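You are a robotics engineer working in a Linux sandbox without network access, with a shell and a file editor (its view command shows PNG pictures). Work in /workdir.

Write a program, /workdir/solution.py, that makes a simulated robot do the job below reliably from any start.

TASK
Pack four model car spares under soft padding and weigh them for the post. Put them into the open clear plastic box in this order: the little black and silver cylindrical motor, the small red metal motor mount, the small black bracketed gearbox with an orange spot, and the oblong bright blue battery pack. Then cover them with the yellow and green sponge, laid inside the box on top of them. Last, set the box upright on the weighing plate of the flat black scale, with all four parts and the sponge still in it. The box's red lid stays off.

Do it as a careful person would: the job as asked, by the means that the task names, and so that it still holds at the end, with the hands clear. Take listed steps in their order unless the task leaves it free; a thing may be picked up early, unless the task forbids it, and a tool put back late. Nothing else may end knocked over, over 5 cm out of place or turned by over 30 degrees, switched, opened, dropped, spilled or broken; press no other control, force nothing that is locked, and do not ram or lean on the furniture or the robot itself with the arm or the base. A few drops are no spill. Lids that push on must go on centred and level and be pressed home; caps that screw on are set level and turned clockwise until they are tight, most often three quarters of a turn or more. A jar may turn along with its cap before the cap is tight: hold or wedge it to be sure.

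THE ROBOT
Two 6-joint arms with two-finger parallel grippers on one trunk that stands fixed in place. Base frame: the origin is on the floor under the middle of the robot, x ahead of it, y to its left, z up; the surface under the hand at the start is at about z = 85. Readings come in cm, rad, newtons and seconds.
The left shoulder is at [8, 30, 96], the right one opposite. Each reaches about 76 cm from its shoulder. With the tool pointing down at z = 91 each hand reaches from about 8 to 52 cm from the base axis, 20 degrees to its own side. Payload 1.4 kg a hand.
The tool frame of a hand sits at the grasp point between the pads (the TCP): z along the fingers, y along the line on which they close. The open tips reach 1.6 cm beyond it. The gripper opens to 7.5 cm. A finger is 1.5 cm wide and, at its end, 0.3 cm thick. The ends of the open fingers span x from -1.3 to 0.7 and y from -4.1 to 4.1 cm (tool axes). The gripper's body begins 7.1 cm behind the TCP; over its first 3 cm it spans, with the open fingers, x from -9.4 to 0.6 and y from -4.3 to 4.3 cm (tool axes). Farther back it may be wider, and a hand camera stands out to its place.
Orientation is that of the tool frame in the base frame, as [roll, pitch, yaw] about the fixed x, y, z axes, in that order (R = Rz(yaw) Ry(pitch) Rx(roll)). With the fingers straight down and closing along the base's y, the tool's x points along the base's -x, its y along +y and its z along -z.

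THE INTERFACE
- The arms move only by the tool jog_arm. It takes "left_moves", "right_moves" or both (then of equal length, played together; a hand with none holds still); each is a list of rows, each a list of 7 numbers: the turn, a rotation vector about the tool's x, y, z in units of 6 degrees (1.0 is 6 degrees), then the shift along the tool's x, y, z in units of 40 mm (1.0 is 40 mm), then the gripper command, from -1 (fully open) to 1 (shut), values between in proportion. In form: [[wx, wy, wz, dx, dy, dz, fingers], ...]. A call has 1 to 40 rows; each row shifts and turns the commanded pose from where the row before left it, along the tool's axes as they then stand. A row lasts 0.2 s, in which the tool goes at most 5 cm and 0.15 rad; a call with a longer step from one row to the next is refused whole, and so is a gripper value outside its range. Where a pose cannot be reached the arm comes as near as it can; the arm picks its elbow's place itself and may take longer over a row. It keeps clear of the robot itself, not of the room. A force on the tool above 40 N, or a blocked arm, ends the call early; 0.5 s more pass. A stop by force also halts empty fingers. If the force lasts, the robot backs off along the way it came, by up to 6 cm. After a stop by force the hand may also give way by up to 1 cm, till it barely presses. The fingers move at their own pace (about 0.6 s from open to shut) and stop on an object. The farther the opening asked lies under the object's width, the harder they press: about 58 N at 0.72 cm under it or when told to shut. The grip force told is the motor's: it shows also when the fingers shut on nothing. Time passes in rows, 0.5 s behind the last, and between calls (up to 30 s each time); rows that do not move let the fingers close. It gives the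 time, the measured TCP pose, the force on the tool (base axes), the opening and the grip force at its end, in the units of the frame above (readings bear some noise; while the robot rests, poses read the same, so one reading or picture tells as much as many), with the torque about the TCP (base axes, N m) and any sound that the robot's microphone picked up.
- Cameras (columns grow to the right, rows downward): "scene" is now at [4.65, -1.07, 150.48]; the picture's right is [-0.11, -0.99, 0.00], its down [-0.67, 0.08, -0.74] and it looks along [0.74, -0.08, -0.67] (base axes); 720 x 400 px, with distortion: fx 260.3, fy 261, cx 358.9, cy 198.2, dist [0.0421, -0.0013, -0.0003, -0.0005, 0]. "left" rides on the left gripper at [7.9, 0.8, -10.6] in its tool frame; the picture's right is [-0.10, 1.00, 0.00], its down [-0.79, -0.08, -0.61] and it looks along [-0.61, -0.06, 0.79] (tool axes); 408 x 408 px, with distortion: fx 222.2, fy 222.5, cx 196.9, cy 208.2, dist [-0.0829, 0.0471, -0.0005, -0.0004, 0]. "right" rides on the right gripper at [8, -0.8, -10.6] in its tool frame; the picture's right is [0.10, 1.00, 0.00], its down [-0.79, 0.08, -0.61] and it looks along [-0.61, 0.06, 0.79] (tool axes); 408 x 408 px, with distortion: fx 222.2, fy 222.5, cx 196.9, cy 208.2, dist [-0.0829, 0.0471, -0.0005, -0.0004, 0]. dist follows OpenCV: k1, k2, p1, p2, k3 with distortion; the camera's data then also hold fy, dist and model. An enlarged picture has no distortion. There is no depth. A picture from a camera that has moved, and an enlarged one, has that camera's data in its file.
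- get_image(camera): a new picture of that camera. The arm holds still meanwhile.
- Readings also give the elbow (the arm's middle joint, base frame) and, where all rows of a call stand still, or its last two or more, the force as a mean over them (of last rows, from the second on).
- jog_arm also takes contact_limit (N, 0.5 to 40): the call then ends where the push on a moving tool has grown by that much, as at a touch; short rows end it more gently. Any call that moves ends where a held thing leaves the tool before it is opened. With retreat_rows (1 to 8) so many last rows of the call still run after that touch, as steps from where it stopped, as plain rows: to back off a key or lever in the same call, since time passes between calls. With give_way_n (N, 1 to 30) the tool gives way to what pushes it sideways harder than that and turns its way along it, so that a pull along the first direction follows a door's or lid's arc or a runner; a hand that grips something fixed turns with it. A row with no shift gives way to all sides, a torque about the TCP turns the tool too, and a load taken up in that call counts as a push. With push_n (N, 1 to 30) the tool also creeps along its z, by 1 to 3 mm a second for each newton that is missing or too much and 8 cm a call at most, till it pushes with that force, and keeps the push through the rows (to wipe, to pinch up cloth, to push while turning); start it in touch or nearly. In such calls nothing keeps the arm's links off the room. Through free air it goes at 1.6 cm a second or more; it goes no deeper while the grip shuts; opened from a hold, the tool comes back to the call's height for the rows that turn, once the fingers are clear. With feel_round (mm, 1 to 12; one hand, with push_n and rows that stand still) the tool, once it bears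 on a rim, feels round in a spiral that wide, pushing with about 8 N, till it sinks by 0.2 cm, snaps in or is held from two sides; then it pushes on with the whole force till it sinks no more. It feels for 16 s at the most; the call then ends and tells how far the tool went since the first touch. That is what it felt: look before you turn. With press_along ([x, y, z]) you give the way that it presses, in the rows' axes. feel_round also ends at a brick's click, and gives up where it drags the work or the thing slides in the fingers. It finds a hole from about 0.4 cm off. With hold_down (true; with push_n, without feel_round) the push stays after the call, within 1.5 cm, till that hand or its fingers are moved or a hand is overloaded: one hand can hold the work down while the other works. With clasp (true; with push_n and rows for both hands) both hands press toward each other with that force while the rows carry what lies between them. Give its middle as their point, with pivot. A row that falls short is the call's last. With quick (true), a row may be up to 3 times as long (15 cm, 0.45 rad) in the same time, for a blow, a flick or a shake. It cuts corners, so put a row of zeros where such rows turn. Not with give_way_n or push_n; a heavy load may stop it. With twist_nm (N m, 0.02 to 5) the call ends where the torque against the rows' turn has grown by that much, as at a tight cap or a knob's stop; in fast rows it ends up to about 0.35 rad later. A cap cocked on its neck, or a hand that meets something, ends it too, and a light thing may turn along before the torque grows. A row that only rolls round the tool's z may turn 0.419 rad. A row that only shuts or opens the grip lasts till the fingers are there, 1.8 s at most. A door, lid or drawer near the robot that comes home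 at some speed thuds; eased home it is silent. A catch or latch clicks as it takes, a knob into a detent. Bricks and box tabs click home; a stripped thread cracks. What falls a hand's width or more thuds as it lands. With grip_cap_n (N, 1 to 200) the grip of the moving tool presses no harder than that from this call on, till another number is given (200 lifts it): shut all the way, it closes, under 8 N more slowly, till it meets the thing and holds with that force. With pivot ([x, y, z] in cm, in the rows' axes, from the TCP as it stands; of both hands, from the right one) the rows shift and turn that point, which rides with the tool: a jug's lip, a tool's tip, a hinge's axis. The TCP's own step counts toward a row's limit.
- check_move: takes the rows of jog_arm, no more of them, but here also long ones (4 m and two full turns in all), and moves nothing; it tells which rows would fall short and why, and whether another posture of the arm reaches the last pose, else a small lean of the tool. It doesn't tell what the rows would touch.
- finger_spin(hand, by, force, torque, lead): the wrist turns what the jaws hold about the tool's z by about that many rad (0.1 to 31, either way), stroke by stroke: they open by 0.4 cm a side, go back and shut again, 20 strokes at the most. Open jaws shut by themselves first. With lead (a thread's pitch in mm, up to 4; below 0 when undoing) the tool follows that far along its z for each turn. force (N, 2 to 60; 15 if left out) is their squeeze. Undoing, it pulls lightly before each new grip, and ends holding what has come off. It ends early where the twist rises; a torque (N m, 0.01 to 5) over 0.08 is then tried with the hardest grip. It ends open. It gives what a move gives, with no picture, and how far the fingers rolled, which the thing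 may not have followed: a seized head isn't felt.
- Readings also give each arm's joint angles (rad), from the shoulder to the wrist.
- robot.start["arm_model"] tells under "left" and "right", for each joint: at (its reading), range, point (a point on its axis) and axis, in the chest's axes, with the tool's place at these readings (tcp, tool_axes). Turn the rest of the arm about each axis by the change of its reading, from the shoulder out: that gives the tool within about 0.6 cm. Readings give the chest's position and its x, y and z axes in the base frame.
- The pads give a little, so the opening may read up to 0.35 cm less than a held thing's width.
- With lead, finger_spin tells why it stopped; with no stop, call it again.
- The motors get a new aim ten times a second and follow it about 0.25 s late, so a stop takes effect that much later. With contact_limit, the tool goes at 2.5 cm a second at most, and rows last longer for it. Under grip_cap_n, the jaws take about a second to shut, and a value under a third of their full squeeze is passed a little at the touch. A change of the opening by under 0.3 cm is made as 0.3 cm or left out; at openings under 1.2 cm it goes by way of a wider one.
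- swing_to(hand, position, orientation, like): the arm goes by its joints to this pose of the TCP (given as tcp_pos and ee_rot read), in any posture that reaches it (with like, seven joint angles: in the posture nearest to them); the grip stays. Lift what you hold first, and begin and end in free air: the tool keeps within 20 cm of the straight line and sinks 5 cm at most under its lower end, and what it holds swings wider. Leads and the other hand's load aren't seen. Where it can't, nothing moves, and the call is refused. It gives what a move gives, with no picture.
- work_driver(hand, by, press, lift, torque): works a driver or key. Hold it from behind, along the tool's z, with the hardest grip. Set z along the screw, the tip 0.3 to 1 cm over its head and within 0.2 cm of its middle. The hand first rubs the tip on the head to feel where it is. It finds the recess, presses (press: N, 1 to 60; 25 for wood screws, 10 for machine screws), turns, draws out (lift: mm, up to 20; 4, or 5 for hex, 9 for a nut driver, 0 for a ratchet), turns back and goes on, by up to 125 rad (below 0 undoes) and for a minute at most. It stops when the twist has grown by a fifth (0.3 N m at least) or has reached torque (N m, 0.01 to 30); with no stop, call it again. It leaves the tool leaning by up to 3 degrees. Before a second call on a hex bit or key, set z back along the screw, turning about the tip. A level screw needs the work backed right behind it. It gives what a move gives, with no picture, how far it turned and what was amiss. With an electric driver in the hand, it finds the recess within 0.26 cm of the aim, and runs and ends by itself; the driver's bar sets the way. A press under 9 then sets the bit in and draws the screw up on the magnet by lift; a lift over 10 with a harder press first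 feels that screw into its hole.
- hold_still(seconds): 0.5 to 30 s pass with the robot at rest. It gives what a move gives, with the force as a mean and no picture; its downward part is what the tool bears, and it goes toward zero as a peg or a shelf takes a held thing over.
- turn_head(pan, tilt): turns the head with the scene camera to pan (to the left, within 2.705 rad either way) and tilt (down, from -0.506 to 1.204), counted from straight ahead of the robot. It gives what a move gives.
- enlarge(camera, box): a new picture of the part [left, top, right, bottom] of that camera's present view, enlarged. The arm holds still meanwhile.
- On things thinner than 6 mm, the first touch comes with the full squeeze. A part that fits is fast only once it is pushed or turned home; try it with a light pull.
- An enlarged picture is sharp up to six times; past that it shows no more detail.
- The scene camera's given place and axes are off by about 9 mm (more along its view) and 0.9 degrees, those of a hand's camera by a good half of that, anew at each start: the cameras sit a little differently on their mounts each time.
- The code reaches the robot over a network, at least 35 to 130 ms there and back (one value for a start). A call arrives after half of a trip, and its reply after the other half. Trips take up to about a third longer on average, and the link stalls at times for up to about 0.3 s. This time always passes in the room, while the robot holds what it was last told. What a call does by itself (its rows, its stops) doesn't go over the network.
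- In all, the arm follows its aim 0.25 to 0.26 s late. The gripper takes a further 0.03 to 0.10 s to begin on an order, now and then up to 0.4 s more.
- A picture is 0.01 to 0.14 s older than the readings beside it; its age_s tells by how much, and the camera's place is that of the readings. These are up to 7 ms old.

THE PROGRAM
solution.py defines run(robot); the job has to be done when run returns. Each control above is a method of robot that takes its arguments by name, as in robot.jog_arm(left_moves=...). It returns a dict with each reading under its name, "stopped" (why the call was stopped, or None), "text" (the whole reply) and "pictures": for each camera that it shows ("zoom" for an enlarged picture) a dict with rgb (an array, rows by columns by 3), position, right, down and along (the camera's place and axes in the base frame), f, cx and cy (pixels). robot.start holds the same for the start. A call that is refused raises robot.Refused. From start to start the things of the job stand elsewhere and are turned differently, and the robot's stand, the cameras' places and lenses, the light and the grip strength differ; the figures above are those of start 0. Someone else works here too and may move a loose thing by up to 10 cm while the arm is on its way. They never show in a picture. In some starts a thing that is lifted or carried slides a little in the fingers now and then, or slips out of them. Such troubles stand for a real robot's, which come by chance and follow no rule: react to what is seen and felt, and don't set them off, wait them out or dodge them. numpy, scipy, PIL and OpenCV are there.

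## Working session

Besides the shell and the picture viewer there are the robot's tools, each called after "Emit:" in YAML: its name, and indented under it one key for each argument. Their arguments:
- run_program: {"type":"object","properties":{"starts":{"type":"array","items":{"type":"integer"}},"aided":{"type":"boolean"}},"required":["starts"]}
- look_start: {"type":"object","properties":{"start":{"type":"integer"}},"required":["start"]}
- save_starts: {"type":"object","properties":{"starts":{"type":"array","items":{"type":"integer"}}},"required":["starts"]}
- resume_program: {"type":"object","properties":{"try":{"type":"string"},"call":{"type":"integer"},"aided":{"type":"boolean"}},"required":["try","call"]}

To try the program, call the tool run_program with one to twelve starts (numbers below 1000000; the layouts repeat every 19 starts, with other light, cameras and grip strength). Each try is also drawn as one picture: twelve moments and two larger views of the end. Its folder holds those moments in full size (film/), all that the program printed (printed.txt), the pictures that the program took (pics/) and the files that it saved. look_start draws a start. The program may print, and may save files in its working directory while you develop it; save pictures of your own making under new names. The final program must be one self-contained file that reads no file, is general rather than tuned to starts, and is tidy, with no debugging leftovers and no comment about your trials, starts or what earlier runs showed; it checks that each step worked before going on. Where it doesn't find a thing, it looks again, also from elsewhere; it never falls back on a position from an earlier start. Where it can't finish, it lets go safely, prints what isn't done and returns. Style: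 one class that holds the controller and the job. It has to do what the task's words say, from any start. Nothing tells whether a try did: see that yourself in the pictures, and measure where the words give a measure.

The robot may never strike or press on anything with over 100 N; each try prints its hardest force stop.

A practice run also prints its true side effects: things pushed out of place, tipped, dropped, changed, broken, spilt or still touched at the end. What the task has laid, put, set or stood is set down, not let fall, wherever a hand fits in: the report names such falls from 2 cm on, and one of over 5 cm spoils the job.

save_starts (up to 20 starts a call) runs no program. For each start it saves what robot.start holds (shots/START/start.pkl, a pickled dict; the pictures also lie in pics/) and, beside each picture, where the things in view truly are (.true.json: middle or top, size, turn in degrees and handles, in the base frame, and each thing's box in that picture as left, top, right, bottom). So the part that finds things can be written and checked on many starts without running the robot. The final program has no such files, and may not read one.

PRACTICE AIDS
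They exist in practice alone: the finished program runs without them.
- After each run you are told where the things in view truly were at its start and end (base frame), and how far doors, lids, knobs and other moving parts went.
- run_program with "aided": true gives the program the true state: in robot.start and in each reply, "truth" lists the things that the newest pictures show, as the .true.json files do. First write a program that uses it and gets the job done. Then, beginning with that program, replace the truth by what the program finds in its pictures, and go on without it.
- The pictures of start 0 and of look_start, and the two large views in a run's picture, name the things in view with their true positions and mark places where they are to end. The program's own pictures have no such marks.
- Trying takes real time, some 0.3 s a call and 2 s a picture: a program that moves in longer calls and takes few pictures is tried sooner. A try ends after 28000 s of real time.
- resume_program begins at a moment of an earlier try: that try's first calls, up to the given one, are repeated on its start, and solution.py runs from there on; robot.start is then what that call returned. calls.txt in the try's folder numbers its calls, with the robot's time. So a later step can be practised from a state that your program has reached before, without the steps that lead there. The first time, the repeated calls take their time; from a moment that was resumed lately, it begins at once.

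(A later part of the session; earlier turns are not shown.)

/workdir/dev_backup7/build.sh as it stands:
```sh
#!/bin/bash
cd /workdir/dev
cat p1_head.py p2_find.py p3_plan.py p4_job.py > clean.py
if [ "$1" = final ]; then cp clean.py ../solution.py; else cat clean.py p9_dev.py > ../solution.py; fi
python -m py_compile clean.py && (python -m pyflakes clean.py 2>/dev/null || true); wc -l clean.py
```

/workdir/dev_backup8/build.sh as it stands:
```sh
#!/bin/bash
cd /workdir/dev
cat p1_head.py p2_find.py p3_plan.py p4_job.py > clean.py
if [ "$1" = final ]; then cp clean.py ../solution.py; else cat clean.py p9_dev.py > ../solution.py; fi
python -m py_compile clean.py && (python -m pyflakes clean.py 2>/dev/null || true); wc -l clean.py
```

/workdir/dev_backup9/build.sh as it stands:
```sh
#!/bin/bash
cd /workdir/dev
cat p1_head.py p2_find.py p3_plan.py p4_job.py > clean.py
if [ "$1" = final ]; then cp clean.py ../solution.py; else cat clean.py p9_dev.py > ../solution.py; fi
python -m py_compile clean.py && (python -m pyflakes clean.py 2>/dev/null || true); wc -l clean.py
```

```bash
cd /workdir; ls runs/040_start3007/ runs/040_start3007/pics; cat runs/040_start3007/calls.txt | cut -c1-200; cat dev/p9_dev.py; cat dev/lib.py
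```

```text
runs/040_start3007/:
calls.txt
film
film.png
pics
printed.txt
solution.py

runs/040_start3007/pics:
000_left.json
000_left.png
000_right.json
000_right.png
000_scene.json
000_scene.png
007_scene.json
007_scene.png
008_zoom.json
008_zoom.png
009_zoom.json
009_zoom.png
010_zoom.json
010_zoom.png
011_zoom.json
011_zoom.png
012_zoom.json
012_zoom.png
013_zoom.json
013_zoom.png
016_left.json
016_left.png
019_left.json
019_left.png
023_right.json
023_right.png
026_right.json
026_right.png
030_zoom.json
030_zoom.png
031_zoom.json
031_zoom.png
032_zoom.json
032_zoom.png
033_zoom.json
033_zoom.png
034_zoom.json
034_zoom.png
035_zoom.json
035_zoom.png
1 1.2 s jog_arm
2 4.1 s jog_arm
3 5.5 s jog_arm
4 8.5 s jog_arm
5 9.7 s turn_head
6 9.8 s get_image
7 9.9 s enlarge
8 9.9 s enlarge
9 10.0 s enlarge
10 10.1 s enlarge
11 10.2 s enlarge
12 10.2 s enlarge
13 17.9 s jog_arm
14 17.9 s get_image
15 20.3 s jog_arm
16 21.1 s jog_arm
17 21.2 s get_image
18 26.1 s jog_arm
19 28.9 s jog_arm
20 28.9 s get_image
21 31.6 s jog_arm
22 31.6 s get_image
23 36.4 s jog_arm
24 37.2 s jog_arm
25 37.6 s enlarge
26 38.7 s enlarge
27 38.8 s enlarge
28 38.9 s enlarge
29 39.2 s enlarge
30 39.4 s enlarge
31 70.2 s jog_arm
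32 71.1 s jog_arm


# ======== development logging (not part of the final program)
import pickle, time, traceback
np.set_printoptions(suppress=True, precision=2, linewidth=200)
_LOG = open('dev.log', 'w'); _PICS = []; _P = [None]; _TRUTH = {}
_NAMES = {'motor': 'brushless motor', 'mount': 'motor mount', 'gearbox': 'small bracketed gearbox', 'battery': 'small battery pack', 'sponge': 'sponge', 'box': 'food box', 'scale': 'scale'}
def _log(*a):
    print('%6.1f' % _P[0].state.get('time', 0), *a, file=_LOG, flush=True)
def _fmt(x):
    if isinstance(x, Record):
        if hasattr(x, 'at'): return '(%.2f,%.2f,%.1f y%.0f s%.2f%s)' % (*x.at, np.degrees(x.yaw), getattr(x, 'score', 0), ' sh%.2f' % x.shine if hasattr(x, 'shine') else '')
        if hasattr(x, 'side'): return x.name
        if hasattr(x, 'pose'): return '<cost %.1f %s %s>' % (x.cost, _fmt(x.pose), _fmt(getattr(x, 'hand', '')))
        if hasattr(x, 'rays'): return '<n%d rot %s shift %s>' % (len(x.rays), np.degrees(x.nudge[:3]), x.nudge[3:])
        if hasattr(x, 'logs'): return 'view'
        return 'rec'
    if isinstance(x, np.ndarray) and x.shape == (6,): return '[%.2f %.2f %.2f | %.0f %.0f %.0f]' % (*x[:3], *np.degrees(x[3:]))
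    if isinstance(x, np.ndarray) and x.size > 8: return 'arr'
    if isinstance(x, dict): return ' '.join(f'{k}:{_fmt(v)}' for k, v in x.items() if k != 'clutter')
    if isinstance(x, (list, tuple)): return '[' + ','.join(_fmt(v) for v in x) + ']'
    if isinstance(x, float): return '%.2f' % x
    return str(x)
def _wrap_fn(name, args=()):
    f = globals().get(name)
    if f is None: return
    def g(*a, **k):
        t = time.process_time(); r = f(*a, **k)
        _log('   ', name, *[_fmt(a[i]) for i in args], '->', _fmt(r), '%.1fs' % (time.process_time() - t)); return r
    globals()[name] = g
for _n, _a in (('register', ()), ('fit_box', (2,)), ('fit_small', (3,)), ('find_packed', (2,)), ('find_cover', ()), ('plan_fetch', ()), ('lift_off', ()), ('camera_shift', ()), ('find_scale', ()), ('find_sponge', ()), ('viewpoint', ()), ('plan_drag', (1,)), ('close_up', (1,))): _wrap_fn(_n, _a)
_mv = make_view
def make_view(p):
    v = _mv(p); v.picture = p; return v
def _keep(tag, v):
    p = _P[0]
    _PICS.append(dict(tag=tag, time=p.state.get('time'), picture=v.picture, eye=v.eye, axes=v.axes, seen=np.packbits(v.seen > 0), table=p.table,
                      things={k: t for k, t in p.things.items() if k != 'clutter'}, packed=dict(p.packed), truth=dict(_TRUTH), step=getattr(p, '_step', None)))
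    _log('    pic', len(_PICS) - 1, tag)
def _wrap(name, before=False, after=None):
    f = getattr(Packer, name, None)
    if f is None: return
    def g(self, *a, **k):
        _P[0] = self
        if name == 'transfer': self._step = a[0]
        if before: _log(name.upper(), *[_fmt(x) for x in a])
        r = f(self, *a, **k)
        if after: after(self, r, *a, **k)
        elif before: _log(name, '->', _fmt(r))
        return r
    setattr(Packer, name, g)
def _after_move(self, r, hand, goal, *a, **k):
    p = self.pose(hand); e = p - goal; e[3:] = wrap(e[3:])
    _log('  move', hand.name[0], _fmt(goal), 'err', e[:3], np.degrees(e[3:]).round(1), 'w%.2f' % self.width(hand), 'F', np.round(self.state[hand.name + '_wrist_force']), self.state['stopped'] or '',
         *[l for l in self.state['text'].split('\n') if 'reach' in l or 'ound' in l or 'heard' in l])
def _after_call(self, r, *a, **k):
    for t in r.get('truth') or []: _TRUTH[t['name']] = t
def _truth():
    return ' '.join('%s(%.2f,%.2f,%.2f y%.0f)' % (k[:3], *_TRUTH[n]['centre'], _TRUTH[n].get('yaw', 0)) for k, n in _NAMES.items() if n in _TRUTH and 'centre' in _TRUTH[n])
for _n in ('transfer', 'pick', 'put', 'park', 'descend', 'draw_nearer', 'search', 'is_placed', 'let_go', 'put_aside', 'fetch_box', 'release', 'aim_at_box', 'aim_at_scale', 'inspect'): _wrap(_n, True)
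_wrap('move', after=_after_move)
_pt = plan_transfer
def plan_transfer(*a, **k):
    r = _pt(*a, **k)
    if a[2] is _P[0].things and len(a) < 5: _log('    plan_transfer', a[1], '->', _fmt(r))
    return r
_lg = Packer.let_go
def _let_go(self):
    _log(traceback.format_exc()[-900:]); _lg(self)
Packer.let_go = _let_go
_wrap('set_fingers', after=lambda s, r, h, o, **k: _log('  fingers', o, k, '-> w%.2f' % s.width(h), 'grip', s.state[h.name + '_gripper_force'], 'pose', _fmt(s.pose(h)), 'F', np.round(s.state[h.name + '_wrist_force']), s.state['stopped'] or ''))
_wrap('zoom', after=lambda s, r, p, h: _keep('zoom%d' % h, r))
_wrap('look', after=lambda s, r, h: (_keep('look' + h.name[0] + ('H' if h.load else ''), r), _log('    bias', h.shift, np.degrees(h.twist), _truth())))
_wrap('refit', after=lambda s, r, v, n: _log('    refit', n, 'OK' if r else 'MOVED'))
_wrap('survey', after=lambda s, r, *a: _log('  survey', _fmt(s.things), '\n        truth', _truth()))
_wrap('set_up', after=lambda s, r: _log('head', np.degrees(s.head_fix[:3]), s.head_fix[3:], [(h.lens, h.shift, np.degrees(h.twist)) for h in s.hands]))
class _Spy:
    def __init__(s, r): s._r = r
    def __getattr__(s, n):
        f = getattr(s._r, n)
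        if n in ('get_image', 'enlarge'):
            def g(**k):
                r = f(**k)
                for t in r.get('truth') or []: _TRUTH[t['name']] = t
                return r
            return g
        return f
def run(robot):
    p = Packer(_Spy(robot)); _P[0] = p
    try: p.run()
    except Exception: _log(traceback.format_exc()); print(traceback.format_exc()[-600:])
    finally: pickle.dump(_PICS, open('pics.pkl', 'wb')); _log('END cpu %.0f' % time.process_time())
import pickle,glob,sys,time
exec(open('/workdir/dev/p1_head.py').read()+open('/workdir/dev/p2_find.py').read()+open('/workdir/dev/p3_plan.py').read())
from viz import mont
np.set_printoptions(suppress=True,precision=2,linewidth=200)
def load(run): return pickle.load(open(glob.glob(f'/workdir/runs/{run}*/pics.pkl')[0],'rb'))
def view_of(p):
    v=make_view(p['picture']); seen=np.unpackbits(p['seen'])[:v.seen.size].reshape(v.seen.shape).astype(np.float32)
    return changed(v,eye=p['eye'],axes=p['axes'],seen=seen)
def rgb(v): return (np.exp(v.logs)-10).clip(0,255).astype(np.uint8)
```

View /workdir/runs/040_start3007/film.png

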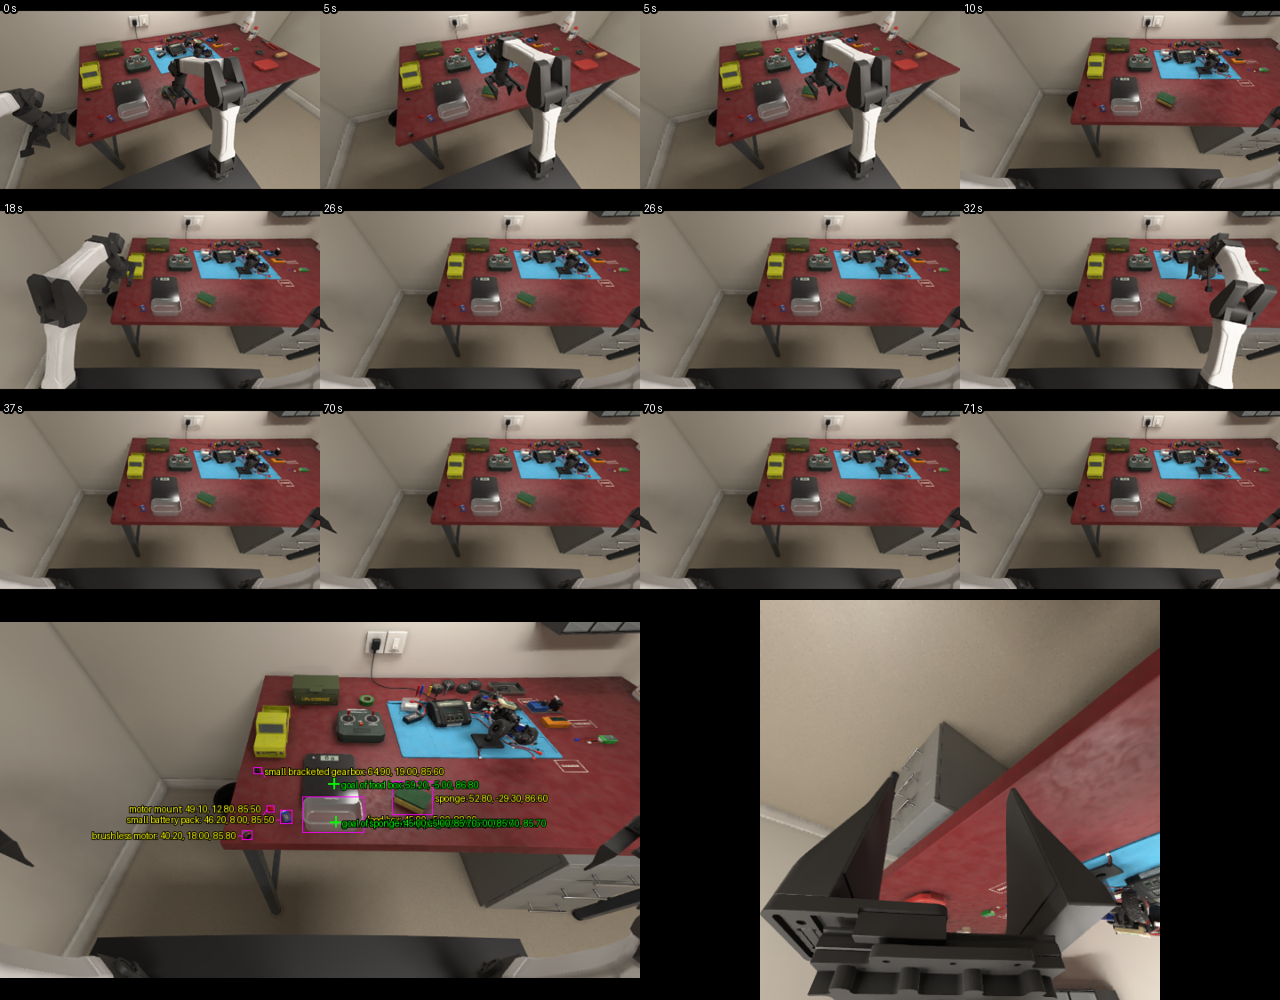

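```bash
cd /workdir/dev && cat p2_find.py
```

```text
# ---------------------------------------------------------------------------- finding the things

def paint(view, pieces):
    """The pixels of the view that these convex pieces cover."""
    mask = np.zeros(view.seen.shape, np.uint8)
    for piece in pieces:
        corners = np.clip(project(view, piece), -2000, 2000) * 16
        cv2.fillConvexPoly(mask, cv2.convexHull(corners.astype(np.int32)), 1, shift=4)
    return mask > 0


def silhouette(view, name, thing):
    """The pixels that a thing covers."""
    return paint(view, [to_world(thing, piece) for piece in SHAPES[name].pieces])


def read_colours(view, table=None):
    """Adds masks of the colours that the things have to a view from above.

    The table is the convex outline of its top; without it, it is taken from the view."""
    red, yellow = hues(view.logs)
    bare = grown(bare_table(view), -1)
    if table is None:
        _, labels, stats, _ = cv2.connectedComponentsWithStats(grown(bare, -0.4 * view.per_cm).astype(np.uint8))
        top = grown(labels == 1 + stats[1:, cv2.CC_STAT_AREA].argmax(), 0.4 * view.per_cm)
        table = np.insert(cv2.convexHull(view.grid[top][:, :2].astype(np.float32))[:, 0], 2, TABLE, axis=1)
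    small = [cv2.resize(a.astype(np.float32), None, fx=0.25, fy=0.25, interpolation=cv2.INTER_AREA)
             for a in (red * bare, view.logs[..., 0] * bare, bare)]
    weight = blur(small[2], 0.6 * view.per_cm) + 0.02
    usual_red, usual_light = (
        cv2.resize((blur(a, 0.6 * view.per_cm) + 0.02 * a.sum() / (small[2].sum() + 1)) / weight, red.shape[::-1])
        for a in small[:2])
    known = paint(view, [table]) & (view.seen > 0)
    blue = known & (yellow < -0.35) & (red < 0)
    sponge = known & ((yellow > 0.2) & (red < 0) | (yellow > 0.5) & (red < 1.25 * yellow))
    grey = known & (red < 0.55 * usual_red) & ~blue & ~sponge
    vivid = known & (red > usual_red + 0.45) & (yellow < 0.3)
    dark = known & (view.logs[..., 0] < usual_light - 0.75) & ~blue & ~sponge
    return changed(view, table=table, known=known, blue=blue, sponge=sponge, green=sponge & (red < 0), grey=grey,
                   vivid=vivid, metal=grey | dark, light=view.logs[..., 1] - usual_light)


def best_stencil(view, evidence, stencil, near, span, yaws):
    """The place and turn, within span of near, at which a stencil drawn at near fits the evidence best."""
    span, best = int(span * view.per_cm), Record(at=near, yaw=0.0, score=-1.0)
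    padded = np.pad(evidence.astype(np.float32), span)
    for yaw in yaws:
        weights = stencil(Record(at=near, yaw=yaw)).astype(np.float32)
        left, top, width, height = cv2.boundingRect((weights != 0).astype(np.uint8))
        if width:
            score = cv2.matchTemplate(padded[top:top + height + 2 * span, left:left + width + 2 * span],
                                      weights[top:top + height, left:left + width], cv2.TM_CCORR)
            _, value, _, place = cv2.minMaxLoc(score)
            if value > best.score:
                shift = np.subtract(place, span) / view.per_cm
                best = Record(at=near + np.r_[shift, 0], yaw=wrap(yaw), score=value)
    return best


def contrast_stencil(inside, outside):
    """Weights that give half the difference between the means of two regions."""
    return (inside / max(inside.sum(), 1) - outside / max(outside.sum(), 1)) / 2


def fit_stencil(view, evidence, visible, stencil, near, span, yaws, least_share):
    """Searches coarsely, then finely. A score of 1 is a perfect fit of as much as is visible."""
    best = best_stencil(view, evidence * visible, stencil, near, span, yaws)
    finer = (yaws[1] - yaws[0]) * np.linspace(-1, 1, 9) if len(yaws) > 1 else 0
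    best = best_stencil(view, evidence * visible, stencil, best.at, 0.7, np.atleast_1d(best.yaw + finer))
    return changed(best, score=best.score / max((np.abs(stencil(best)) * visible).sum(), least_share))


def fit_solid(view, name, mask, visible, near, span, yaws):
    """Fits a thing's silhouette to a mask."""
    def stencil(pose):
        inside = silhouette(view, name, pose)
        return contrast_stencil(inside, grown(inside, (0.4 if name in PARTS else 1.0) * view.per_cm) & ~inside)
    return fit_stencil(view, 2.0 * mask - 1, visible, stencil, near, span, yaws, 0.6)


def within_rim(view, box, inset, tip=(0, 0)):
    """The pixels that lie within the box's rim by at least this much. The box may be tipped about its x and y."""
    length, width, height = SHAPES["box"].size
    ring = outline(length / 2 - inset, width / 2 - inset, RIM_CORNER - inset) @ turn([*tip, 0]).T[:2]
    return paint(view, [to_world(box, ring + (height - 0.1) * UP)])


def fit_box(views, near, span, yaws, tip=(0, 0)):
    """Fits the box by its rim, which is a milky ring. Its round ends count more: straight edges are common."""
    per_cm, least_share = (8, 0.7) if span > 3 else (14, 0.25)
    view = stitch(views, near[:2] - span - 11, near[:2] + span + 11, per_cm, near[2] + SHAPES["box"].size[2] - 0.1)
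    fine, wide = (blur(view.logs[..., 1:].min(-1), sigma * per_cm, view.seen) for sigma in (0.08, 0.5))

    def stencil(pose):
        rings = [within_rim(view, pose, inset, tip) for inset in (-0.55, -0.15, 0.05, RIM_WIDTH, 0.65, 0.95)]
        rim, flanks = rings[2] & ~rings[3], rings[0] & ~rings[1] | rings[4] & ~rings[5]
        weight = 2.2 - 1.2 * paint(view, [to_world(pose, prism(5.5, 6.0, 0) + 6.0 * UP)])
        return contrast_stencil(weight * rim, weight * flanks)
    return fit_stencil(view, np.clip((fine - wide) / 0.04, -1, 1), view.seen, stencil, near, span, yaws, least_share)


def fit_tipped_box(views, scale, yaws):
    """Fits a box that lies aslant on the scale's edge."""
    tips = rad(list(product((-18, 0, 18), (-8, -4, 0, 4, 8))))
    return max((fit_box(views, scale.at + UP, 18, yaws, tip) for tip in tips), key=lambda fit: fit.score)


def blobs(view, mask, least, most):
    """The mask's connected pieces with an area (cm2) in this range, largest first."""
    closed = grown(grown(mask, 0.2 * view.per_cm), -0.2 * view.per_cm)
    _, labels, stats, _ = cv2.connectedComponentsWithStats(closed.astype(np.uint8))
    areas = stats[:, cv2.CC_STAT_AREA] / view.per_cm ** 2
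    return [labels == k for k in np.argsort(-areas) if k and least < areas[k] < most]


def foot(view, mask, height):
    """The place on the table of a thing of this height that shows as this mask."""
    middle = cast(view.eye, view.grid[mask].mean(0) - view.eye, TABLE + height / 2)
    return np.r_[middle[:2], TABLE]


def on_table(thing):
    return thing.at[2] < TABLE + 1


def within_reach(point):
    """Whether a point is near enough to a shoulder to be a part of the job."""
    return np.hypot(point[0] - 8, abs(point[1]) - 30) < 78


def covered(view, things, margin=0.3):
    """The pixels that these things cover."""
    pieces = [to_world(thing, piece) for name, thing in things.items() if name in SHAPES
              for piece in SHAPES[name].pieces]
    return grown(paint(view, pieces), margin * view.per_cm)


def shaded(view, things):
    """The pixels that the sponge and the scale cover, with the shadows at their feet."""
    blocks = [to_world(things[name], prism(*np.divide(SHAPES[name].size, (2, 2, 1)), 1.0))
              for name in ("sponge", "scale") if name in things]
    return grown(paint(view, blocks), 0.9 * view.per_cm)


def find_scale(view, visible, old):
    """The scale, with its x axis toward the display, or None."""
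    def display(fit):
        window = paint(view, [to_world(fit, np.insert(outline(0.9, 2.6, 0.1) + [DISPLAY_OFFSET, 0], 2, 1.8, axis=1))])
        return (contrast_stencil(window, grown(window, 0.8 * view.per_cm) & ~window) * view.light).sum()
    if old:
        fit = fit_solid(view, "scale", view.grey, visible, old.at, 1.5, old.yaw + rad([-3, 0, 3]))
        if fit.score > 0.75:
            return fit
    places = [foot(view, blob, 1.8) for blob in blobs(view, grown(view.grey & visible, -1.2 * view.per_cm), 30, 600)]
    fits = [fit_solid(view, "scale", view.grey, visible, at, 8, rad(np.arange(0, 180, 6))) for at in places]
    fits = [changed(fit, yaw=fit.yaw + flip) for fit in fits for flip in (0, np.pi) if fit.score > 0.6]
    return max((fit for fit in fits if within_reach(fit.at)), key=lambda fit: fit.score + display(fit), default=None)


def find_sponge(view, visible):
    """The sponge, or None. With no green showing, it has to fit its outline all the better."""
    fits = []
    for blob in blobs(view, view.sponge & visible, 25, 125):
        fit = fit_solid(view, "sponge", view.sponge, visible, foot(view, blob, 3.2), 4, rad(np.arange(0, 180, 6)))
        fits.append(changed(fit, score=fit.score - 0.15 * ((blob & view.green).sum() < 0.05 * blob.sum())))
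    fits = [fit for fit in fits if fit.score > 0.6 and within_reach(fit.at)]
    return max(fits, key=lambda fit: fit.score, default=None)


def spot_parts(view, visible):
    """Rough places of small things that lie alone on the table, each with the parts that it may be."""
    spots = []
    for names, mask, least, most in ((["battery"], view.blue, 0.8, 18), (["mount"], view.vivid, 0.8, 7),
                                     (["motor", "gearbox"], view.metal, 1.2, 13)):
        mask = mask & visible
        if "motor" in names:  # close the gaps, and drop the thin strips along edges
            for step in (0.5, -0.75, 0.25):
                mask = grown(mask, step * view.per_cm)
        for blob in blobs(view, mask, least, most):
            hull = paint(view, [view.grid[blob]])
            at = foot(view, hull, 1.1)
            around = grown(hull, 1.4 * view.per_cm) & ~grown(hull, 0.7 * view.per_cm) & visible
            alone = (around & bare_table(view)).sum() > 0.4 * around.sum()
            thick = "motor" not in names or grown(hull, -0.5 * view.per_cm).any()
            label = any("battery" in spot.names and np.linalg.norm(spot.at - at) < 2.2 for spot in spots)
            if alone and thick and within_reach(at) and not label:
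                spots.append(Record(at=at, names=names))
                visible = visible & ~grown(hull, 0.7 * view.per_cm if "battery" in names else 2)
    return spots


def fit_small(views, table, things, name, near, yaws):
    """Fits a part or the sponge in a close view. Its shine is the share of it that is not dark."""
    reach = SHAPES[name].size[0] + 4
    view = read_colours(stitch(views, near[:2] - reach, near[:2] + reach, 20 if name in PARTS else 10), table)
    masks = {"mount": view.vivid, "sponge": view.sponge, "battery": view.grey | view.blue}
    mask = masks.get(name, view.metal | view.vivid)
    others = {key: things[key] for key in ("box", "scale", "sponge") if key in things and key != name}
    visible = view.known & (~covered(view, others, 0.15) | mask & ~view.metal)
    fit = fit_solid(view, name, mask, visible, near, 1.8, yaws)
    body = silhouette(view, name, fit) & view.grey & visible
    return changed(fit, shine=(view.light[body] > -0.15).sum() / max(body.sum(), 1))


def find_packed(views, box, name, others):
    """A part on the box's floor, in the box's frame, or None. Other parts of like colour are not taken for it."""
    view = stitch(views, box.at[:2] - 11, box.at[:2] + 11, 16)
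    floor = paint(view, [to_world(box, prism(6.6, 3.0, 1.8, 1.8))]) & (view.seen > 0)
    colours, direct = np.dstack([view.logs[..., 0], *hues(view.logs)]), within_rim(view, box, RIM_WIDTH)
    contrast = (colours - np.median(colours[direct], axis=0)) * np.where(direct[..., None], 1.0, [1.0, 2.0, 2.0])
    dark, red, blue = contrast[..., 0] < -0.38, contrast[..., 1] > 0.25, contrast[..., 2] < -0.2
    if name == "battery":
        mask = paint(view, [view.grid[blob] for blob in blobs(view, blue & floor, 1.0, 18)])
    else:
        free = floor & ~covered(view, others, 0.15)
        mask = grown(grown(free & (red if name == "mount" else dark & ~blue), 3), -3)
    fit = fit_solid(view, name, mask, view.seen, box.at + BOX_FLOOR * UP, 7, rad(np.arange(0, 360, 15)))
    return inside_box(box, fit) if fit.score > 0.3 else None


def find_cover(views, box, top):
    """The sponge in or on the box with its top at this height, in the box's frame, or None."""
    view = stitch(views, box.at[:2] - 14, box.at[:2] + 14, 10, box.at[2] + top)
    red, yellow = hues(view.logs)
    mask = (red < 0.04) & (yellow > 0.1) | (yellow > 0.4) & (red < 0.8 * yellow)
    near = box.at + (top - SHAPES["sponge"].size[2]) * UP
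    visible = within_rim(view, box, 0.7) | ~covered(view, {"box": box}) | mask
    fit = fit_solid(view, "sponge", mask, visible, near, 7, box.yaw + rad(np.arange(-88, 90, 8)))
    return inside_box(box, fit) if fit.score > 0.4 else None


def lies_flat(cover):
    """Whether the sponge, seen at this pose in the box's frame, fits between the walls."""
    return cover.score > 0.5 and abs(cover.at[0]) < 3.3 and abs(cover.at[1]) < 1.3 and abs(wrap(cover.yaw)) < rad(20)


def clutter_map(view, visible):
    """How far each place on the table is from the things that have no part in the job, and from the edge."""
    other = grown(visible & ~bare_table(view), -0.3 * view.per_cm)
    other = np.any([np.zeros_like(other)] + blobs(view, other, 14, np.inf), 0)
    top = view.known & paint(view, [view.table + TABLE_THICKNESS * UP])  # without the faces under its edges
    gaps, within, beyond = (cv2.distanceTransform(free.astype(np.uint8), cv2.DIST_L2, 5) / view.per_cm
                            for free in (~other, top, ~top))
    return Record(gaps=gaps - 0.3, margins=within - beyond, origin=view.grid[0, 0, :2], per_cm=view.per_cm)
```

```bash
cd /workdir/dev && cp ../solution.py ../solution_C.py && ./build.sh && cat p3_plan.py
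```

```text
1608 clean.py
# --------------------------------------------------------------------------------------- the arms

SHOULDER = np.array([6.0, 30.0, 96.0])  # on the left arm's upright axis
SHOULDER_OUT, UPPER_ARM, FOREARM, WRIST_LINK, ELBOW_KINK = 2.0, 26.4, 25.22, 7.4, 0.24
WRIST_TO_TCP, FINGERTIP, CAMERA = np.array([[4.4, 0, 16.63], [0.05, 0, 1.4], [8.0, 0, -10.6]])
PITCH_LIMIT, ROLL_LIMIT, LEAST_BEND, MOST_BEND = 1.536, 2.06, 0.3, 2.8
BODY = np.array([[x, y, z] for x in (-9.4, -4.5, 0.6) for y in (-4.8, 0, 4.8) for z in (-7.1, -10.0)]
                + [[8.6 + 1.9 * np.cos(a), y, -11.4 + 1.9 * np.sin(a)] for a in rad([-30, 10, 50, 90]) for y in (-2, 2)]
                + [[x, y, z] for x in (1.2, 7.6) for y in (-3, 3) for z in (-15, -19)])


def tool_axes(poses):
    """The tool's axes, as columns, for each pose."""
    return Rotation.from_euler("ZYX", poses[..., 3:] * [1, -1, 1]).as_matrix() * [-1, 1, -1]


def tool_pose(position, axes):
    """The pose of a tool that has this position and these axes."""
    return np.r_[position, Rotation.from_matrix(axes * [-1, 1, -1]).as_euler("ZYX") * [1, -1, 1]]


def tool_points(poses, points):
    """Points of the tool's frame in the base frame, for each pose."""
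    return points @ np.swapaxes(tool_axes(poses), -1, -2) + poses[..., None, :3]


def wrist(hand, position, axes):
    """The wrist's place from the shoulder, its pitch from straight down, and its three joints' axes."""
    place, fingers = position - axes @ WRIST_TO_TCP - hand.shoulder, axes[..., 2]
    out = place * [1, 1, 0] / np.linalg.norm(place[..., :2], axis=-1, keepdims=True)
    pitch = np.arctan2((fingers * out).sum(-1), -fingers[..., 2])
    swing = out * np.cos(pitch)[..., None] + UP * np.sin(pitch)[..., None]
    return place, pitch, np.stack([np.cross(UP, out), swing, fingers], -1)


def skew(hand, position, axes):
    """The turn from the tool's axes as read to its true axes."""
    return turn(wrist(hand, position, axes)[2] @ hand.twist)


def as_read(hand, poses):
    """The position and axes that the arm reads when its tool truly has these poses."""
    position, true_axes = poses[..., :3] - hand.shift, tool_axes(poses)
    axes = true_axes
    for _ in range(3):
        axes = np.swapaxes(skew(hand, position, axes), -1, -2) @ true_axes
    return position, axes


def joint_room(hand, poses):
    """How far the joints stay from their limits at these poses; below zero they are out of reach."""
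    position, axes = as_read(hand, poses)
    place, pitch, joints = wrist(hand, position, axes)
    out = np.linalg.norm(place[..., :2], axis=-1) - SHOULDER_OUT - WRIST_LINK * np.sin(pitch)
    up = place[..., 2] + WRIST_LINK * np.cos(pitch)
    bend = np.arccos(np.clip((out ** 2 + up ** 2 - UPPER_ARM ** 2 - FOREARM ** 2) / (2 * UPPER_ARM * FOREARM), -1, 1))
    lift = np.arctan2(out, up) - np.arctan2(FOREARM * np.sin(bend), UPPER_ARM + FOREARM * np.cos(bend))
    roll = np.arccos(np.clip(-(axes[..., 0] * joints[..., 1]).sum(-1), -1, 1))
    return np.min([(bend - LEAST_BEND) / 3, MOST_BEND - bend, ROLL_LIMIT - roll,
                   PITCH_LIMIT - np.abs(np.pi - pitch - lift - bend - ELBOW_KINK)], axis=0)


def bearing(hand, point):
    """The direction of a point from the arm's upright axis."""
    return np.arctan2(point[..., 1] - hand.shoulder[1], point[..., 0] - hand.shoulder[0])


def route(hand, start, goal, fractions):
    """Poses on the way from start to goal, swinging round the arm's upright axis."""
    a, b = (np.r_[bearing(hand, p), np.linalg.norm((p[:3] - hand.shoulder)[:2]), p[2],
                  wrap(p[3] - bearing(hand, p)), p[4:]] for p in (start, goal))
    swing, out, z, heading, tilt, lean = (a + np.outer(fractions, b - a)).T
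    return np.c_[hand.shoulder[:2] + out[:, None] * np.c_[np.cos(swing), np.sin(swing)], z, heading + swing, tilt, lean]


def raised(pose, rise):
    return pose + [0, 0, rise, 0, 0, 0]


def backed(poses, rise):
    """The poses drawn back by this height, between straight up and along the fingers."""
    fingers = tool_axes(poses)[..., 2]
    back = UP - 0.6 * fingers * [1, 1, 0]
    return np.concatenate([poses[..., :3] + rise * back, poses[..., 3:]], -1)


def shrugged(hand, pose, rise):
    """The pose after the shoulder alone has raised the tool by this much."""
    arm = pose[:3] - hand.shoulder
    spin = turn(np.cross(arm, UP) * rise / (arm[:2] ** 2).sum())
    return tool_pose(hand.shoulder + spin @ arm, spin @ tool_axes(pose))


def carried(poses, old, new):
    """Tool poses that keep their place on a thing as it goes from its old pose to a new one."""
    positions = to_world(new, to_local(old, poses[..., :3]))
    return np.concatenate([positions, poses[..., 3:] + [new.yaw - old.yaw, 0, 0]], -1)


# -------------------------------------------------------------------------------------- planning

SLOTS = {"motor": (-3.4, 0.5), "mount": (-0.2, 1.9), "gearbox": (-0.1, -0.8), "battery": (3.5, 0.2)}
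HALF_SLOT = {"motor": (1.0, 1.7), "mount": (1.0, 1.1), "gearbox": (1.4, 1.3), "battery": (1.4, 1.9)}
PICK_RISE = {"sponge": 7.8, "box": 4.0, **dict.fromkeys(PARTS, 7.8)}
PLACE_RISE = {"sponge": 5.5, "box": 1.8, **dict.fromkeys(PARTS, 7.4)}
NO_LOAD = np.zeros((0, 3))
SPONGE_BITE, SPONGE_LEVEL, WALL_BITE, SLACK, ROW_LENGTH = 1.6, 2.9, 2.4, 0.6, 8.2
LIFT_RISE, DRAG_RISE, TRAVEL_Z, CLUTTER_HEIGHT, SLIP_MARGIN = 4.0, 3.5, 97.5, 10.0, 9.0
TIGHT_COST, WORST_COST = {"motor": 2.0, "mount": 3.8, "gearbox": 3.8, "battery": 5.0, "sponge": 5.5}, 14.0


def combinations(*choices):
    """Every combination of the choices, as one flat array for each choice."""
    return (values.ravel() for values in np.meshgrid(*choices, indexing="ij"))


def beside(local, length, width, corner):
    """The signed distance of points from a rounded rectangle about the origin."""
    excess = np.abs(local[..., :2]) - [length / 2 - corner, width / 2 - corner]
    return np.linalg.norm(np.maximum(excess, 0), axis=-1) + np.minimum(excess.max(-1), 0) - corner


def look_up(clutter, layer, points):
    """The values of one layer of the clutter map under these points."""
    cells = np.moveaxis((points[..., 1::-1] - clutter.origin[::-1]) * clutter.per_cm, -1, 0)
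    return map_coordinates(getattr(clutter, layer), cells, order=0, mode="nearest")


def distance(name, thing, points):
    """How far points are from a thing; the box counts as its walls."""
    if name == "clutter":
        aside, above = look_up(thing, "gaps", points), points[..., 2] - TABLE - CLUTTER_HEIGHT
    else:
        local, (length, width, height) = to_local(thing, points), SHAPES[name].size
        aside, above = beside(local, length, width, RIM_CORNER if name == "box" else 0.3), local[..., 2] - height
        if name == "box":
            depth = np.clip(-above, 0, height)
            aside = np.abs(aside + WALL_THICKNESS / 2 + WALL_SLOPE * depth) - WALL_THICKNESS / 2 * (1 - depth / height)
    return np.hypot(np.maximum(aside, 0), np.maximum(above, 0)) + np.minimum(np.maximum(aside, above), 0)


def crowding(poses, opening, load, things, caution):
    """A cost for how near the hand and its load come to the table and the things at these poses."""
    fingers = finger_edges(opening, np.linspace(1.6, -6.5, 16)).reshape(-1, 3)
    points = tool_points(poses, np.vstack([BODY, fingers, load]))
    cost = np.maximum(1 - (points[:, :len(BODY), 2].min(1) - TABLE) / 1.2, 0) ** 2 * 3
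    for name, thing in things.items():
        if name == "clutter" or np.linalg.norm(thing.at - poses[:, :3], axis=1).min() < 30:
            wanted, weight = {"box": (0.7, 1), "scale": (0.8, 1), "clutter": (1.2, 1)}.get(name, (0.5, 0.45))
            cost += weight * np.maximum(1 - distance(name, thing, points).min(1) / wanted / caution, 0) ** 2
    return 4 * cost


def cheapest(hand, poses, costs, opening, load, things, rise, start=None):
    """The best of these poses to go down to, or to slide to from a start, counting reach and room; or None."""
    room = np.minimum(joint_room(hand, poses), joint_room(hand, backed(poses, rise)))
    costs = np.where(room > 0.02, costs + 10 * np.maximum(0.1 - room, 0), np.inf)
    order, best = np.argsort(costs), Record(cost=WORST_COST, pose=None)
    for first in range(0, len(order), 200):
        batch = order[first:first + 200]
        batch = batch[costs[batch] < best.cost]
        if not len(batch):
            break
        if start is None:
            ways = [crowding(backed(poses[batch], part * rise), opening, load, things, 1) for part in (0, 0.6)]
        else:
            ways = [2 * crowding(start + part * (poses[batch] - start), opening, load, things, 2.5)
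                    for part in np.linspace(0.2, 1, 5)]
        totals = costs[batch] + np.max(ways, axis=0)
        if totals.min() < best.cost:
            best = Record(cost=totals.min(), pose=poses[batch[totals.argmin()]])
    return None if best.pose is None else best


def poses_at(spots, angles, anchor, lowest):
    """Poses with these angles that put a tool point over the spots, and the lowest of some others level with them."""
    axes = tool_axes(np.c_[spots, angles])
    return np.c_[spots[:, :2] - (axes @ anchor)[:, :2], spots[:, 2] - (axes[:, 2] @ lowest.T).min(1), angles]


def fingertips(opening):
    return finger_edges(opening, np.array([1.0, 1.6])).reshape(-1, 3)


def grasps(name, thing, tilt):
    """Ways to take hold of a thing at this tilt, as sets of poses with their costs, width and opening."""
    origin = Record(at=np.zeros(3), yaw=0.0)
    if name == "box":
        length, width, height = SHAPES[name].size
        walls = [*product((0, 180), [length / 2], [0]), *product((90, 270), [width / 2], (0, -2.5, 2.5, -5, 5))]
        for (side, out, along), flip in product(walls, (-90, 90)):
            spot = np.array([[out - WALL_THICKNESS / 2 - WALL_SLOPE, along, height - WALL_BITE]])
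            axes = turn([0, WALL_SLOPE, 0]) @ tool_axes(np.array([0, 0, 0, rad(flip), tilt, 0]))
            anchor = FINGERTIP - [0.3, 0, 1.0]
            pose = poses_at(spot, tool_pose(UP, axes)[None, 3:], anchor, fingertips(0))
            yield Record(poses=carried(pose, origin, changed(thing, yaw=thing.yaw + rad(side))),
                         costs=np.array([0.15 * along ** 2]), width=WALL_THICKNESS, opening=2.4)
        return
    sponge = name == "sponge"
    for (direction, width, cost), along in product(SHAPES[name].grips, (0, -1.5, 1.5) if sponge else (0,)):
        flip, askew, lean = combinations((0, 180), (0,) if sponge else (0, -12, 12, -24, 24), (0, -6, 6))
        opening = min(width + 2.2, FULL_OPENING)
        level = SHAPES[name].size[2] - SPONGE_BITE - 0.04 * np.abs(lean) if sponge else np.full(len(lean), 0.15)
        spots = np.c_[np.full(len(lean), along), 0 * lean, level]
        angles = np.c_[rad(direction + 90 + flip + askew), np.full(len(flip), tilt), rad(lean)]
        yield Record(poses=carried(poses_at(spots, angles, FINGERTIP, fingertips(opening)), origin, thing),
                     costs=cost + 0.5 * abs(along) + (askew / 15) ** 2 + np.abs(lean) / 3, width=width, opening=opening)


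def load_of(name, thing, pose, width):
    """What the hand holds after it has gripped the thing at this pose."""
    if name == "box":
        rings = SHAPES[name].pieces[0].reshape(2, -1, 3)
        ends, starts = rings[:, 4::5], np.roll(rings[:, ::5], -1, axis=1)
        points = np.vstack([rings[:, 2::5], *np.linspace(ends, starts, 7)]).reshape(-1, 3)
    else:
        points = np.array(list(product(np.linspace(-0.5, 0.5, 5), (-0.5, 0, 0.5), (0, 1)))) * SHAPES[name].size
    corners = (to_world(thing, points) - pose[:3]) @ tool_axes(pose)
    if name != "box":
        corners[:, 1] -= corners[:, 1].mean()
    return Record(name=name, corners=corners, width=width, yaw=thing.yaw - pose[3], slant=pose[4:], source=pose)


def release_opening(load):
    """The opening that just frees the load."""
    return 2.0 if load.name == "box" else load.width + (0.2 if load.name == "sponge" else SLACK)


def slot(name, packed):
    """The free place in the box that is nearest to the part's own, and that the sponge can cover with the others."""
    spots = np.c_[tuple(combinations(np.arange(-3.9, 4, 0.1), np.arange(-1.2, 3.3 - HALF_SLOT[name][1], 0.1)))]
    costs = np.linalg.norm(spots - SLOTS[name], axis=1)
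    for key, part in packed.items():
        apart = np.abs(spots - part.at[:2])
        overlap = (np.add(HALF_SLOT[name], HALF_SLOT[key]) - apart).min(1)
        costs += 8 * np.maximum(overlap, 0) + 4 * np.maximum(apart[:, 0] - 7.0, 0)
    return spots[costs.argmin()]


def row_of(packed):
    """How far along the box the corners of the packed parts lie."""
    return np.concatenate([to_world(part, prism(*np.divide(SHAPES[name].size, 2)))[:, 0]
                           for name, part in packed.items()])


def set_down(hand, load, things, packed):
    """The best pose for setting the load down where it belongs, or None. Packed parts are in the box's frame."""
    name, base = load.name, things["scale" if load.name == "box" else "box"]
    others = {key: thing for key, thing in things.items() if key != name}
    if name == "box":
        u, v, yaw, tilt, lean = combinations(*[np.arange(-1.5, 1.6, 0.5)] * 2, np.arange(0, 360, 10), (0,), (0,))
        spots = np.c_[u + PLATE_OFFSET, v, np.full(len(u), SHAPES["scale"].size[2])]
        spin = wrap(base.yaw + rad(yaw) - things["box"].yaw)
        costs = u ** 2 + v ** 2 + np.abs(spin) + 0.5 * np.abs(np.sin(2 * rad(yaw)))
        del others["scale"]
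    elif name == "sponge":
        row = row_of(packed)
        u, yaw, tilt, lean = combinations((0, -0.5, 0.5), (0, 180), (0, -5, 5, -10, 10), (0, -5, 5))
        spots = np.c_[u + np.clip((row.min() + row.max()) / 2, -2, 2), 0 * u, np.full(len(u), SPONGE_LEVEL)]
        costs = 2 * np.abs(u) + (tilt / 7) ** 2 + (lean / 5) ** 2
    else:
        u, v, yaw, tilt, lean = combinations(*[np.arange(-1.6, 1.7, 0.4)] * 2, np.arange(0, 360, 10),
                                             (0, -8, 8, -16, 16, -24), (0, -6, 6, -12, 12))
        spots = np.c_[u, v, 0 * u] + [*slot(name, packed), BOX_FLOOR + 0.15]
        costs = u ** 2 + v ** 2 + (tilt / 22) ** 2 + (lean / 15) ** 2
        yaw = yaw + np.degrees(load.yaw)
    angles = np.c_[base.yaw + rad(yaw) - load.yaw, load.slant + rad(np.c_[tilt, lean])]
    ahead = np.abs(wrap(angles[:, 0] - bearing(hand, base.at))) < ROLL_LIMIT
    opening = release_opening(load)
    poses = poses_at(to_world(base, spots[ahead]), angles[ahead], load.corners.mean(0),
                     np.vstack([load.corners, fingertips(opening)]))
    if name in PARTS:  # beside the other parts, with its whole underside; on top of them only as a last resort
        neighbours = {key: placed(base, part) for key, part in packed.items()}
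        beneath = np.vstack([load.corners, 2 * load.corners[::2] - load.corners[1::2]])
        best = cheapest(hand, poses, costs[ahead], opening, beneath, {**others, **neighbours}, PLACE_RISE[name])
        if best:
            return best
        costs += 10
    return cheapest(hand, poses, costs[ahead], opening, load.corners, others, PLACE_RISE[name])


def close_up(hand, pose, things, packed):
    """The pose to slide the last part to along the box's floor, so that the sponge reaches over the whole row."""
    box, load = things["box"], hand.load
    own, row = to_local(box, tool_points(pose, load.corners))[:, 0], row_of(packed)
    shifts = np.linspace(0, np.clip(np.ptp(np.r_[own, row]) - ROW_LENGTH, 0, 2.5), 9)
    along = np.sign(row.mean() - own.mean()) * np.array([np.cos(box.yaw), np.sin(box.yaw), 0, 0, 0, 0])
    best = cheapest(hand, raised(pose, 0.4) + np.outer(shifts, along), 2 * shifts[::-1], release_opening(load),
                    load.corners, {"box": box}, PLACE_RISE[load.name])
    return best.pose if best else pose


def overhang(things, points, margin):
    """A cost for how far each set of points comes within this margin of the table's edge."""
    return np.maximum(margin - look_up(things["clutter"], "margins", points).min(-1), 0) ** 2


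def lift_off(hand, load, things):
    """The pose to lift a load to: low, and so far from the table's edge that it stays on the table if it slips."""
    if load.name != "box":
        x, y = combinations(*[np.arange(-8, 8.1, 1.0)] * 2)
        poses = load.source + np.c_[x, y, np.full(len(x), LIFT_RISE), np.zeros((len(x), 3))]
        costs = np.hypot(x, y) / 4 + overhang(things, poses[:, None, :3], SLIP_MARGIN) / 8
        others = {key: thing for key, thing in things.items() if key != load.name}
        best = cheapest(hand, poses, costs, load.width, load.corners, others, 0, backed(load.source, 1.0))
        if best:
            return best.pose
    return backed(load.source, PICK_RISE[load.name])


def set_nearer(yaw, hand, load, things, packed):
    """The best pose for standing the box on the table at about this yaw, well within reach; or None."""
    x, y, spin = combinations(np.arange(34, 58, 1.5), np.arange(-18, 19, 1.5), rad([0, -10, 10]))
    spots, others = np.c_[x, y, np.full(len(x), TABLE)], {key: things[key] for key in things if key != "box"}
    angles = np.c_[yaw + spin - load.yaw, np.tile(load.slant, (len(x), 1))]
    poses = poses_at(spots, angles, load.corners.mean(0), load.corners)
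    costs = np.hypot(x - 40, y) / 3 + np.abs(spin) + 2 * overhang(things, tool_points(poses, load.corners), 2.0)
    for part in set(PARTS) & set(things):
        local = Rotation.from_rotvec(np.outer(yaw + spin, -UP)).apply(things[part].at - spots)
        costs += np.maximum(4.5 - beside(local, *SHAPES["box"].size[:2], RIM_CORNER), 0) ** 2
    return cheapest(hand, poses, costs, release_opening(load), load.corners, others, PICK_RISE["box"])


def grasp_options(hands, name, things, packed):
    """The good ways of gripping a thing where it lies, best first."""
    others = {key: thing for key, thing in things.items() if key != name}
    if "sponge" in packed:
        others["sponge"] = placed(things["box"], packed["sponge"])
    options = []
    for hand, tilt in product(hands, rad(np.arange(-30, 61, 5))):
        for grasp in grasps(name, things[name], tilt):
            pick = cheapest(hand, grasp.poses, grasp.costs + 3 * (tilt - rad(25)) ** 2, grasp.opening, NO_LOAD,
                            others, PICK_RISE[name])
            if pick:
                options.append(changed(pick, hand=hand, width=grasp.width, opening=grasp.opening))
    return sorted(options, key=lambda option: option.cost)


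def plan_transfer(hands, name, things, packed, destination=set_down):
    """The best hand and grasp for taking a thing to its place, or None."""
    best, tried = None, 0
    for option in grasp_options(hands, name, things, packed):
        if best and (option.cost > best.cost or name in PARTS and tried > 5):
            break
        place = destination(option.hand, load_of(name, things[name], option.pose, option.width), things, packed)
        tried += 1
        if place and (best is None or option.cost + place.cost < best.cost):
            best = changed(option, cost=option.cost + place.cost, place=place)
    return best


def plan_fetch(hands, things, packed, plan_next):
    """How to stand the box elsewhere so that the plan for the next step turns out best, or None.

    The effort is shared among the parts that are still to be packed."""
    box, plans, shares = things["box"], [], max(len(PARTS) - len(packed), 1)
    for spin in rad([0, -30, 30, -60, 60, -90, 90]):
        destination = partial(set_nearer, box.yaw + spin)
        plan = plan_transfer(hands, "box", things, packed, destination)
        if plan:
            grip, release = (Record(at=pose[:3], yaw=pose[3]) for pose in (plan.pose, plan.place.pose))
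            moved = placed(release, inside_box(grip, box))
            following = plan_next({**things, "box": moved})
            if following:
                cost = following.cost + 1 + (plan.cost / 3 + abs(spin)) / shares
                plans.append(changed(plan, cost=cost, destination=destination, box=moved))
    return min(plans, key=lambda plan: plan.cost, default=None)


def shortfall(hand, name, thing, shifts):
    """By how much the thing, moved by each of these shifts, still lies too far off for an easy grip."""
    toward = bearing(hand, thing.at)
    grips = [pose for grasp in grasps(name, thing, rad(35)) for pose in grasp.poses[grasp.costs < 0.1]]
    room = [np.max([joint_room(hand, grip + shifts + step) for grip in grips], 0)
            for step in np.outer(np.arange(0, 18, 1.5), [-np.cos(toward), -np.sin(toward), 0, 0, 0, 0])]
    return 1.5 * (np.cumsum(np.array(room) > 0.05, 0) == 0).sum(0)


def press_angles(toward, rolls):
    """Angles of a hand that points down and away from its shoulder, with their costs."""
    swing, pitch, roll = combinations(rad(np.arange(-40, 41, 10)), rad(np.arange(15, 66, 2.5)), rad(rolls))
    axes = tool_axes(np.c_[np.zeros((len(roll), 3)), toward + swing, pitch, 0 * roll]) @ turn(np.outer(roll, UP))
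    return np.array([tool_pose(UP, each)[3:] for each in axes]), swing ** 2 + pitch + np.abs(roll) / 3


def plan_drag(hands, name, things):
    """How to press the fingertips on a thing and slide it toward where it can be gripped, or None.

    Two fingertips side by side can turn the thing too; the shut and rolled hand reaches farther.
    A thing rolls over if it is pressed nearer to its leading edge than it is high."""
    thing, (length, width, height) = things[name], SHAPES[name].size
    others = {key: other for key, other in things.items() if key != name}
    hand = min(hands, key=lambda hand: np.linalg.norm(thing.at - hand.shoulder))
    shifts = np.c_[tuple(combinations(*[np.arange(-13.5, 14, 1.5)] * 2, *[[0]] * 4))]
    shifts = shifts[np.linalg.norm(shifts, axis=1) > 2]
    lengths = np.linalg.norm(shifts, axis=1)
    pulls, plans = height * shifts[:, :3] / lengths[:, None], []
    shut, spread = (0.3, [-90, -60, 0, 60, 90], [0]), (2.8, [0], np.arange(-60, 61, 15))
    for opening, rolls, spins in (shut, spread) if name == "sponge" else (shut,):
        angles, awkward = press_angles(bearing(hand, thing.at), rolls)
        goals = [changed(thing, yaw=thing.yaw + spin) for spin in rad(spins)]
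        usual = np.concatenate([lengths / 8 + abs(goal.yaw - thing.yaw) + shortfall(hand, name, goal, shifts) / 2
                                for goal in goals])
        for u, v in product(np.linspace(-0.3, 0.3, 5), np.linspace(-0.25, 0.25, 5)):
            spot = np.array([u * length, v * width, height - 0.3])
            poses = poses_at(np.tile(to_world(thing, spot), (len(angles), 1)), angles, FINGERTIP, fingertips(opening))
            start = cheapest(hand, poses, awkward + (3 * u) ** 2, opening, NO_LOAD, others, DRAG_RISE)
            if start:
                load = load_of(name, thing, start.pose, width).corners
                ends = np.vstack([carried(start.pose, thing, goal) + shifts for goal in goals])
                leads = np.array([beside(spot + pulls @ turn(goal.yaw * UP), length, width, 0.3) for goal in goals])
                rolling = np.maximum(np.maximum(leads, leads[len(goals) // 2]).ravel() + height / 4, 0) ** 2
                end = cheapest(hand, ends, usual + 8 * rolling + 2 * overhang(things, tool_points(ends, load), 1.8),
                               opening, load, others, DRAG_RISE, start.pose)
                if end:
                    plans.append(changed(start, cost=start.cost + end.cost, hand=hand, opening=opening, end=end.pose))
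    return min(plans, key=lambda plan: plan.cost, default=None)


def sight_angles(points):
    """How far ahead of the tool's axis and how far aside the hand's camera sees points of the tool's frame."""
    x, y, z = np.moveaxis(points - CAMERA, -1, 0)
    return np.arctan2(-x, z), np.abs(np.arctan2(y, np.hypot(x, z)))


def hidden(hand, poses, points, things):
    """For each pose, the share of these points that the hand's camera would miss or see only through the box."""
    ahead, aside = sight_angles((points - poses[:, None, :3]) @ tool_axes(poses))
    missed = (ahead < rad(2)) | (ahead > rad(55)) | (aside > rad(33))
    if hand.load:
        load_ahead, load_aside = sight_angles(hand.load.corners)
        missed |= (ahead > load_ahead.min() - rad(4)) & (aside < load_aside.max() + rad(2))
    middle, eyes, box = points.mean(0), tool_points(poses, CAMERA[None]), things.get("box")
    length, width, height = SHAPES["box"].size
    if box and beside(to_local(box, middle), length, width, RIM_CORNER) > -1:
        rays = middle + np.linspace(0.1, 0.7, 25)[:, None] * (eyes - middle)
        missed |= distance("box", box, rays).min(1, keepdims=True) < 0.8
    elif box and middle[2] < box.at[2] + height / 3:
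        at_rim = points + (eyes - points) * height / (eyes - points)[..., 2:]
        missed |= beside(to_local(box, at_rim), length, width, RIM_CORNER) > -RIM_WIDTH
    return missed.mean(1)


def viewpoint(hand, points, things, near=None):
    """The best pose for looking at these points and at the table round them; the near one, if that will do."""
    middle = points.mean(0)
    heading, tilt, ahead, aside = combinations(rad(np.arange(-100, 101, 10)), rad([0, 10, 20, 30, 35]),
                                               rad([5, 15, 25, 35]), (0, -4, 4, -8, 8))
    poses = np.c_[np.tile([*middle[:2], TRAVEL_Z + 1], (len(tilt), 1)), heading + bearing(hand, middle), tilt, 0 * tilt]
    camera = tool_points(poses, CAMERA[None])[:, 0] - middle
    offsets = np.c_[camera[:, 2] * np.tan(tilt + ahead), aside, 0 * tilt]
    poses[:, :2] -= (camera + Rotation.from_rotvec(np.outer(poses[:, 3], UP)).apply(offsets))[:, :2]
    costs = 3 * (tilt + ahead - rad(35)) ** 2 + np.abs(ahead - rad(20)) + np.abs(aside) / 20
    if near is not None:
        costs = np.r_[costs + 1.2 + np.abs(wrap(poses[:, 3] - near[3])), 12 * max(near[4] - rad(35), 0)]
        poses = np.vstack([poses, near])
    costs += 5 * hidden(hand, poses, points, things) + 100 * (joint_room(hand, poses) < 0.015)
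    if hand.load:
        costs += overhang(things, poses[:, None, :3], SLIP_MARGIN - 3) / 10
    return Record(cost=costs.min(), pose=poses[costs.argmin()], hand=hand)
```

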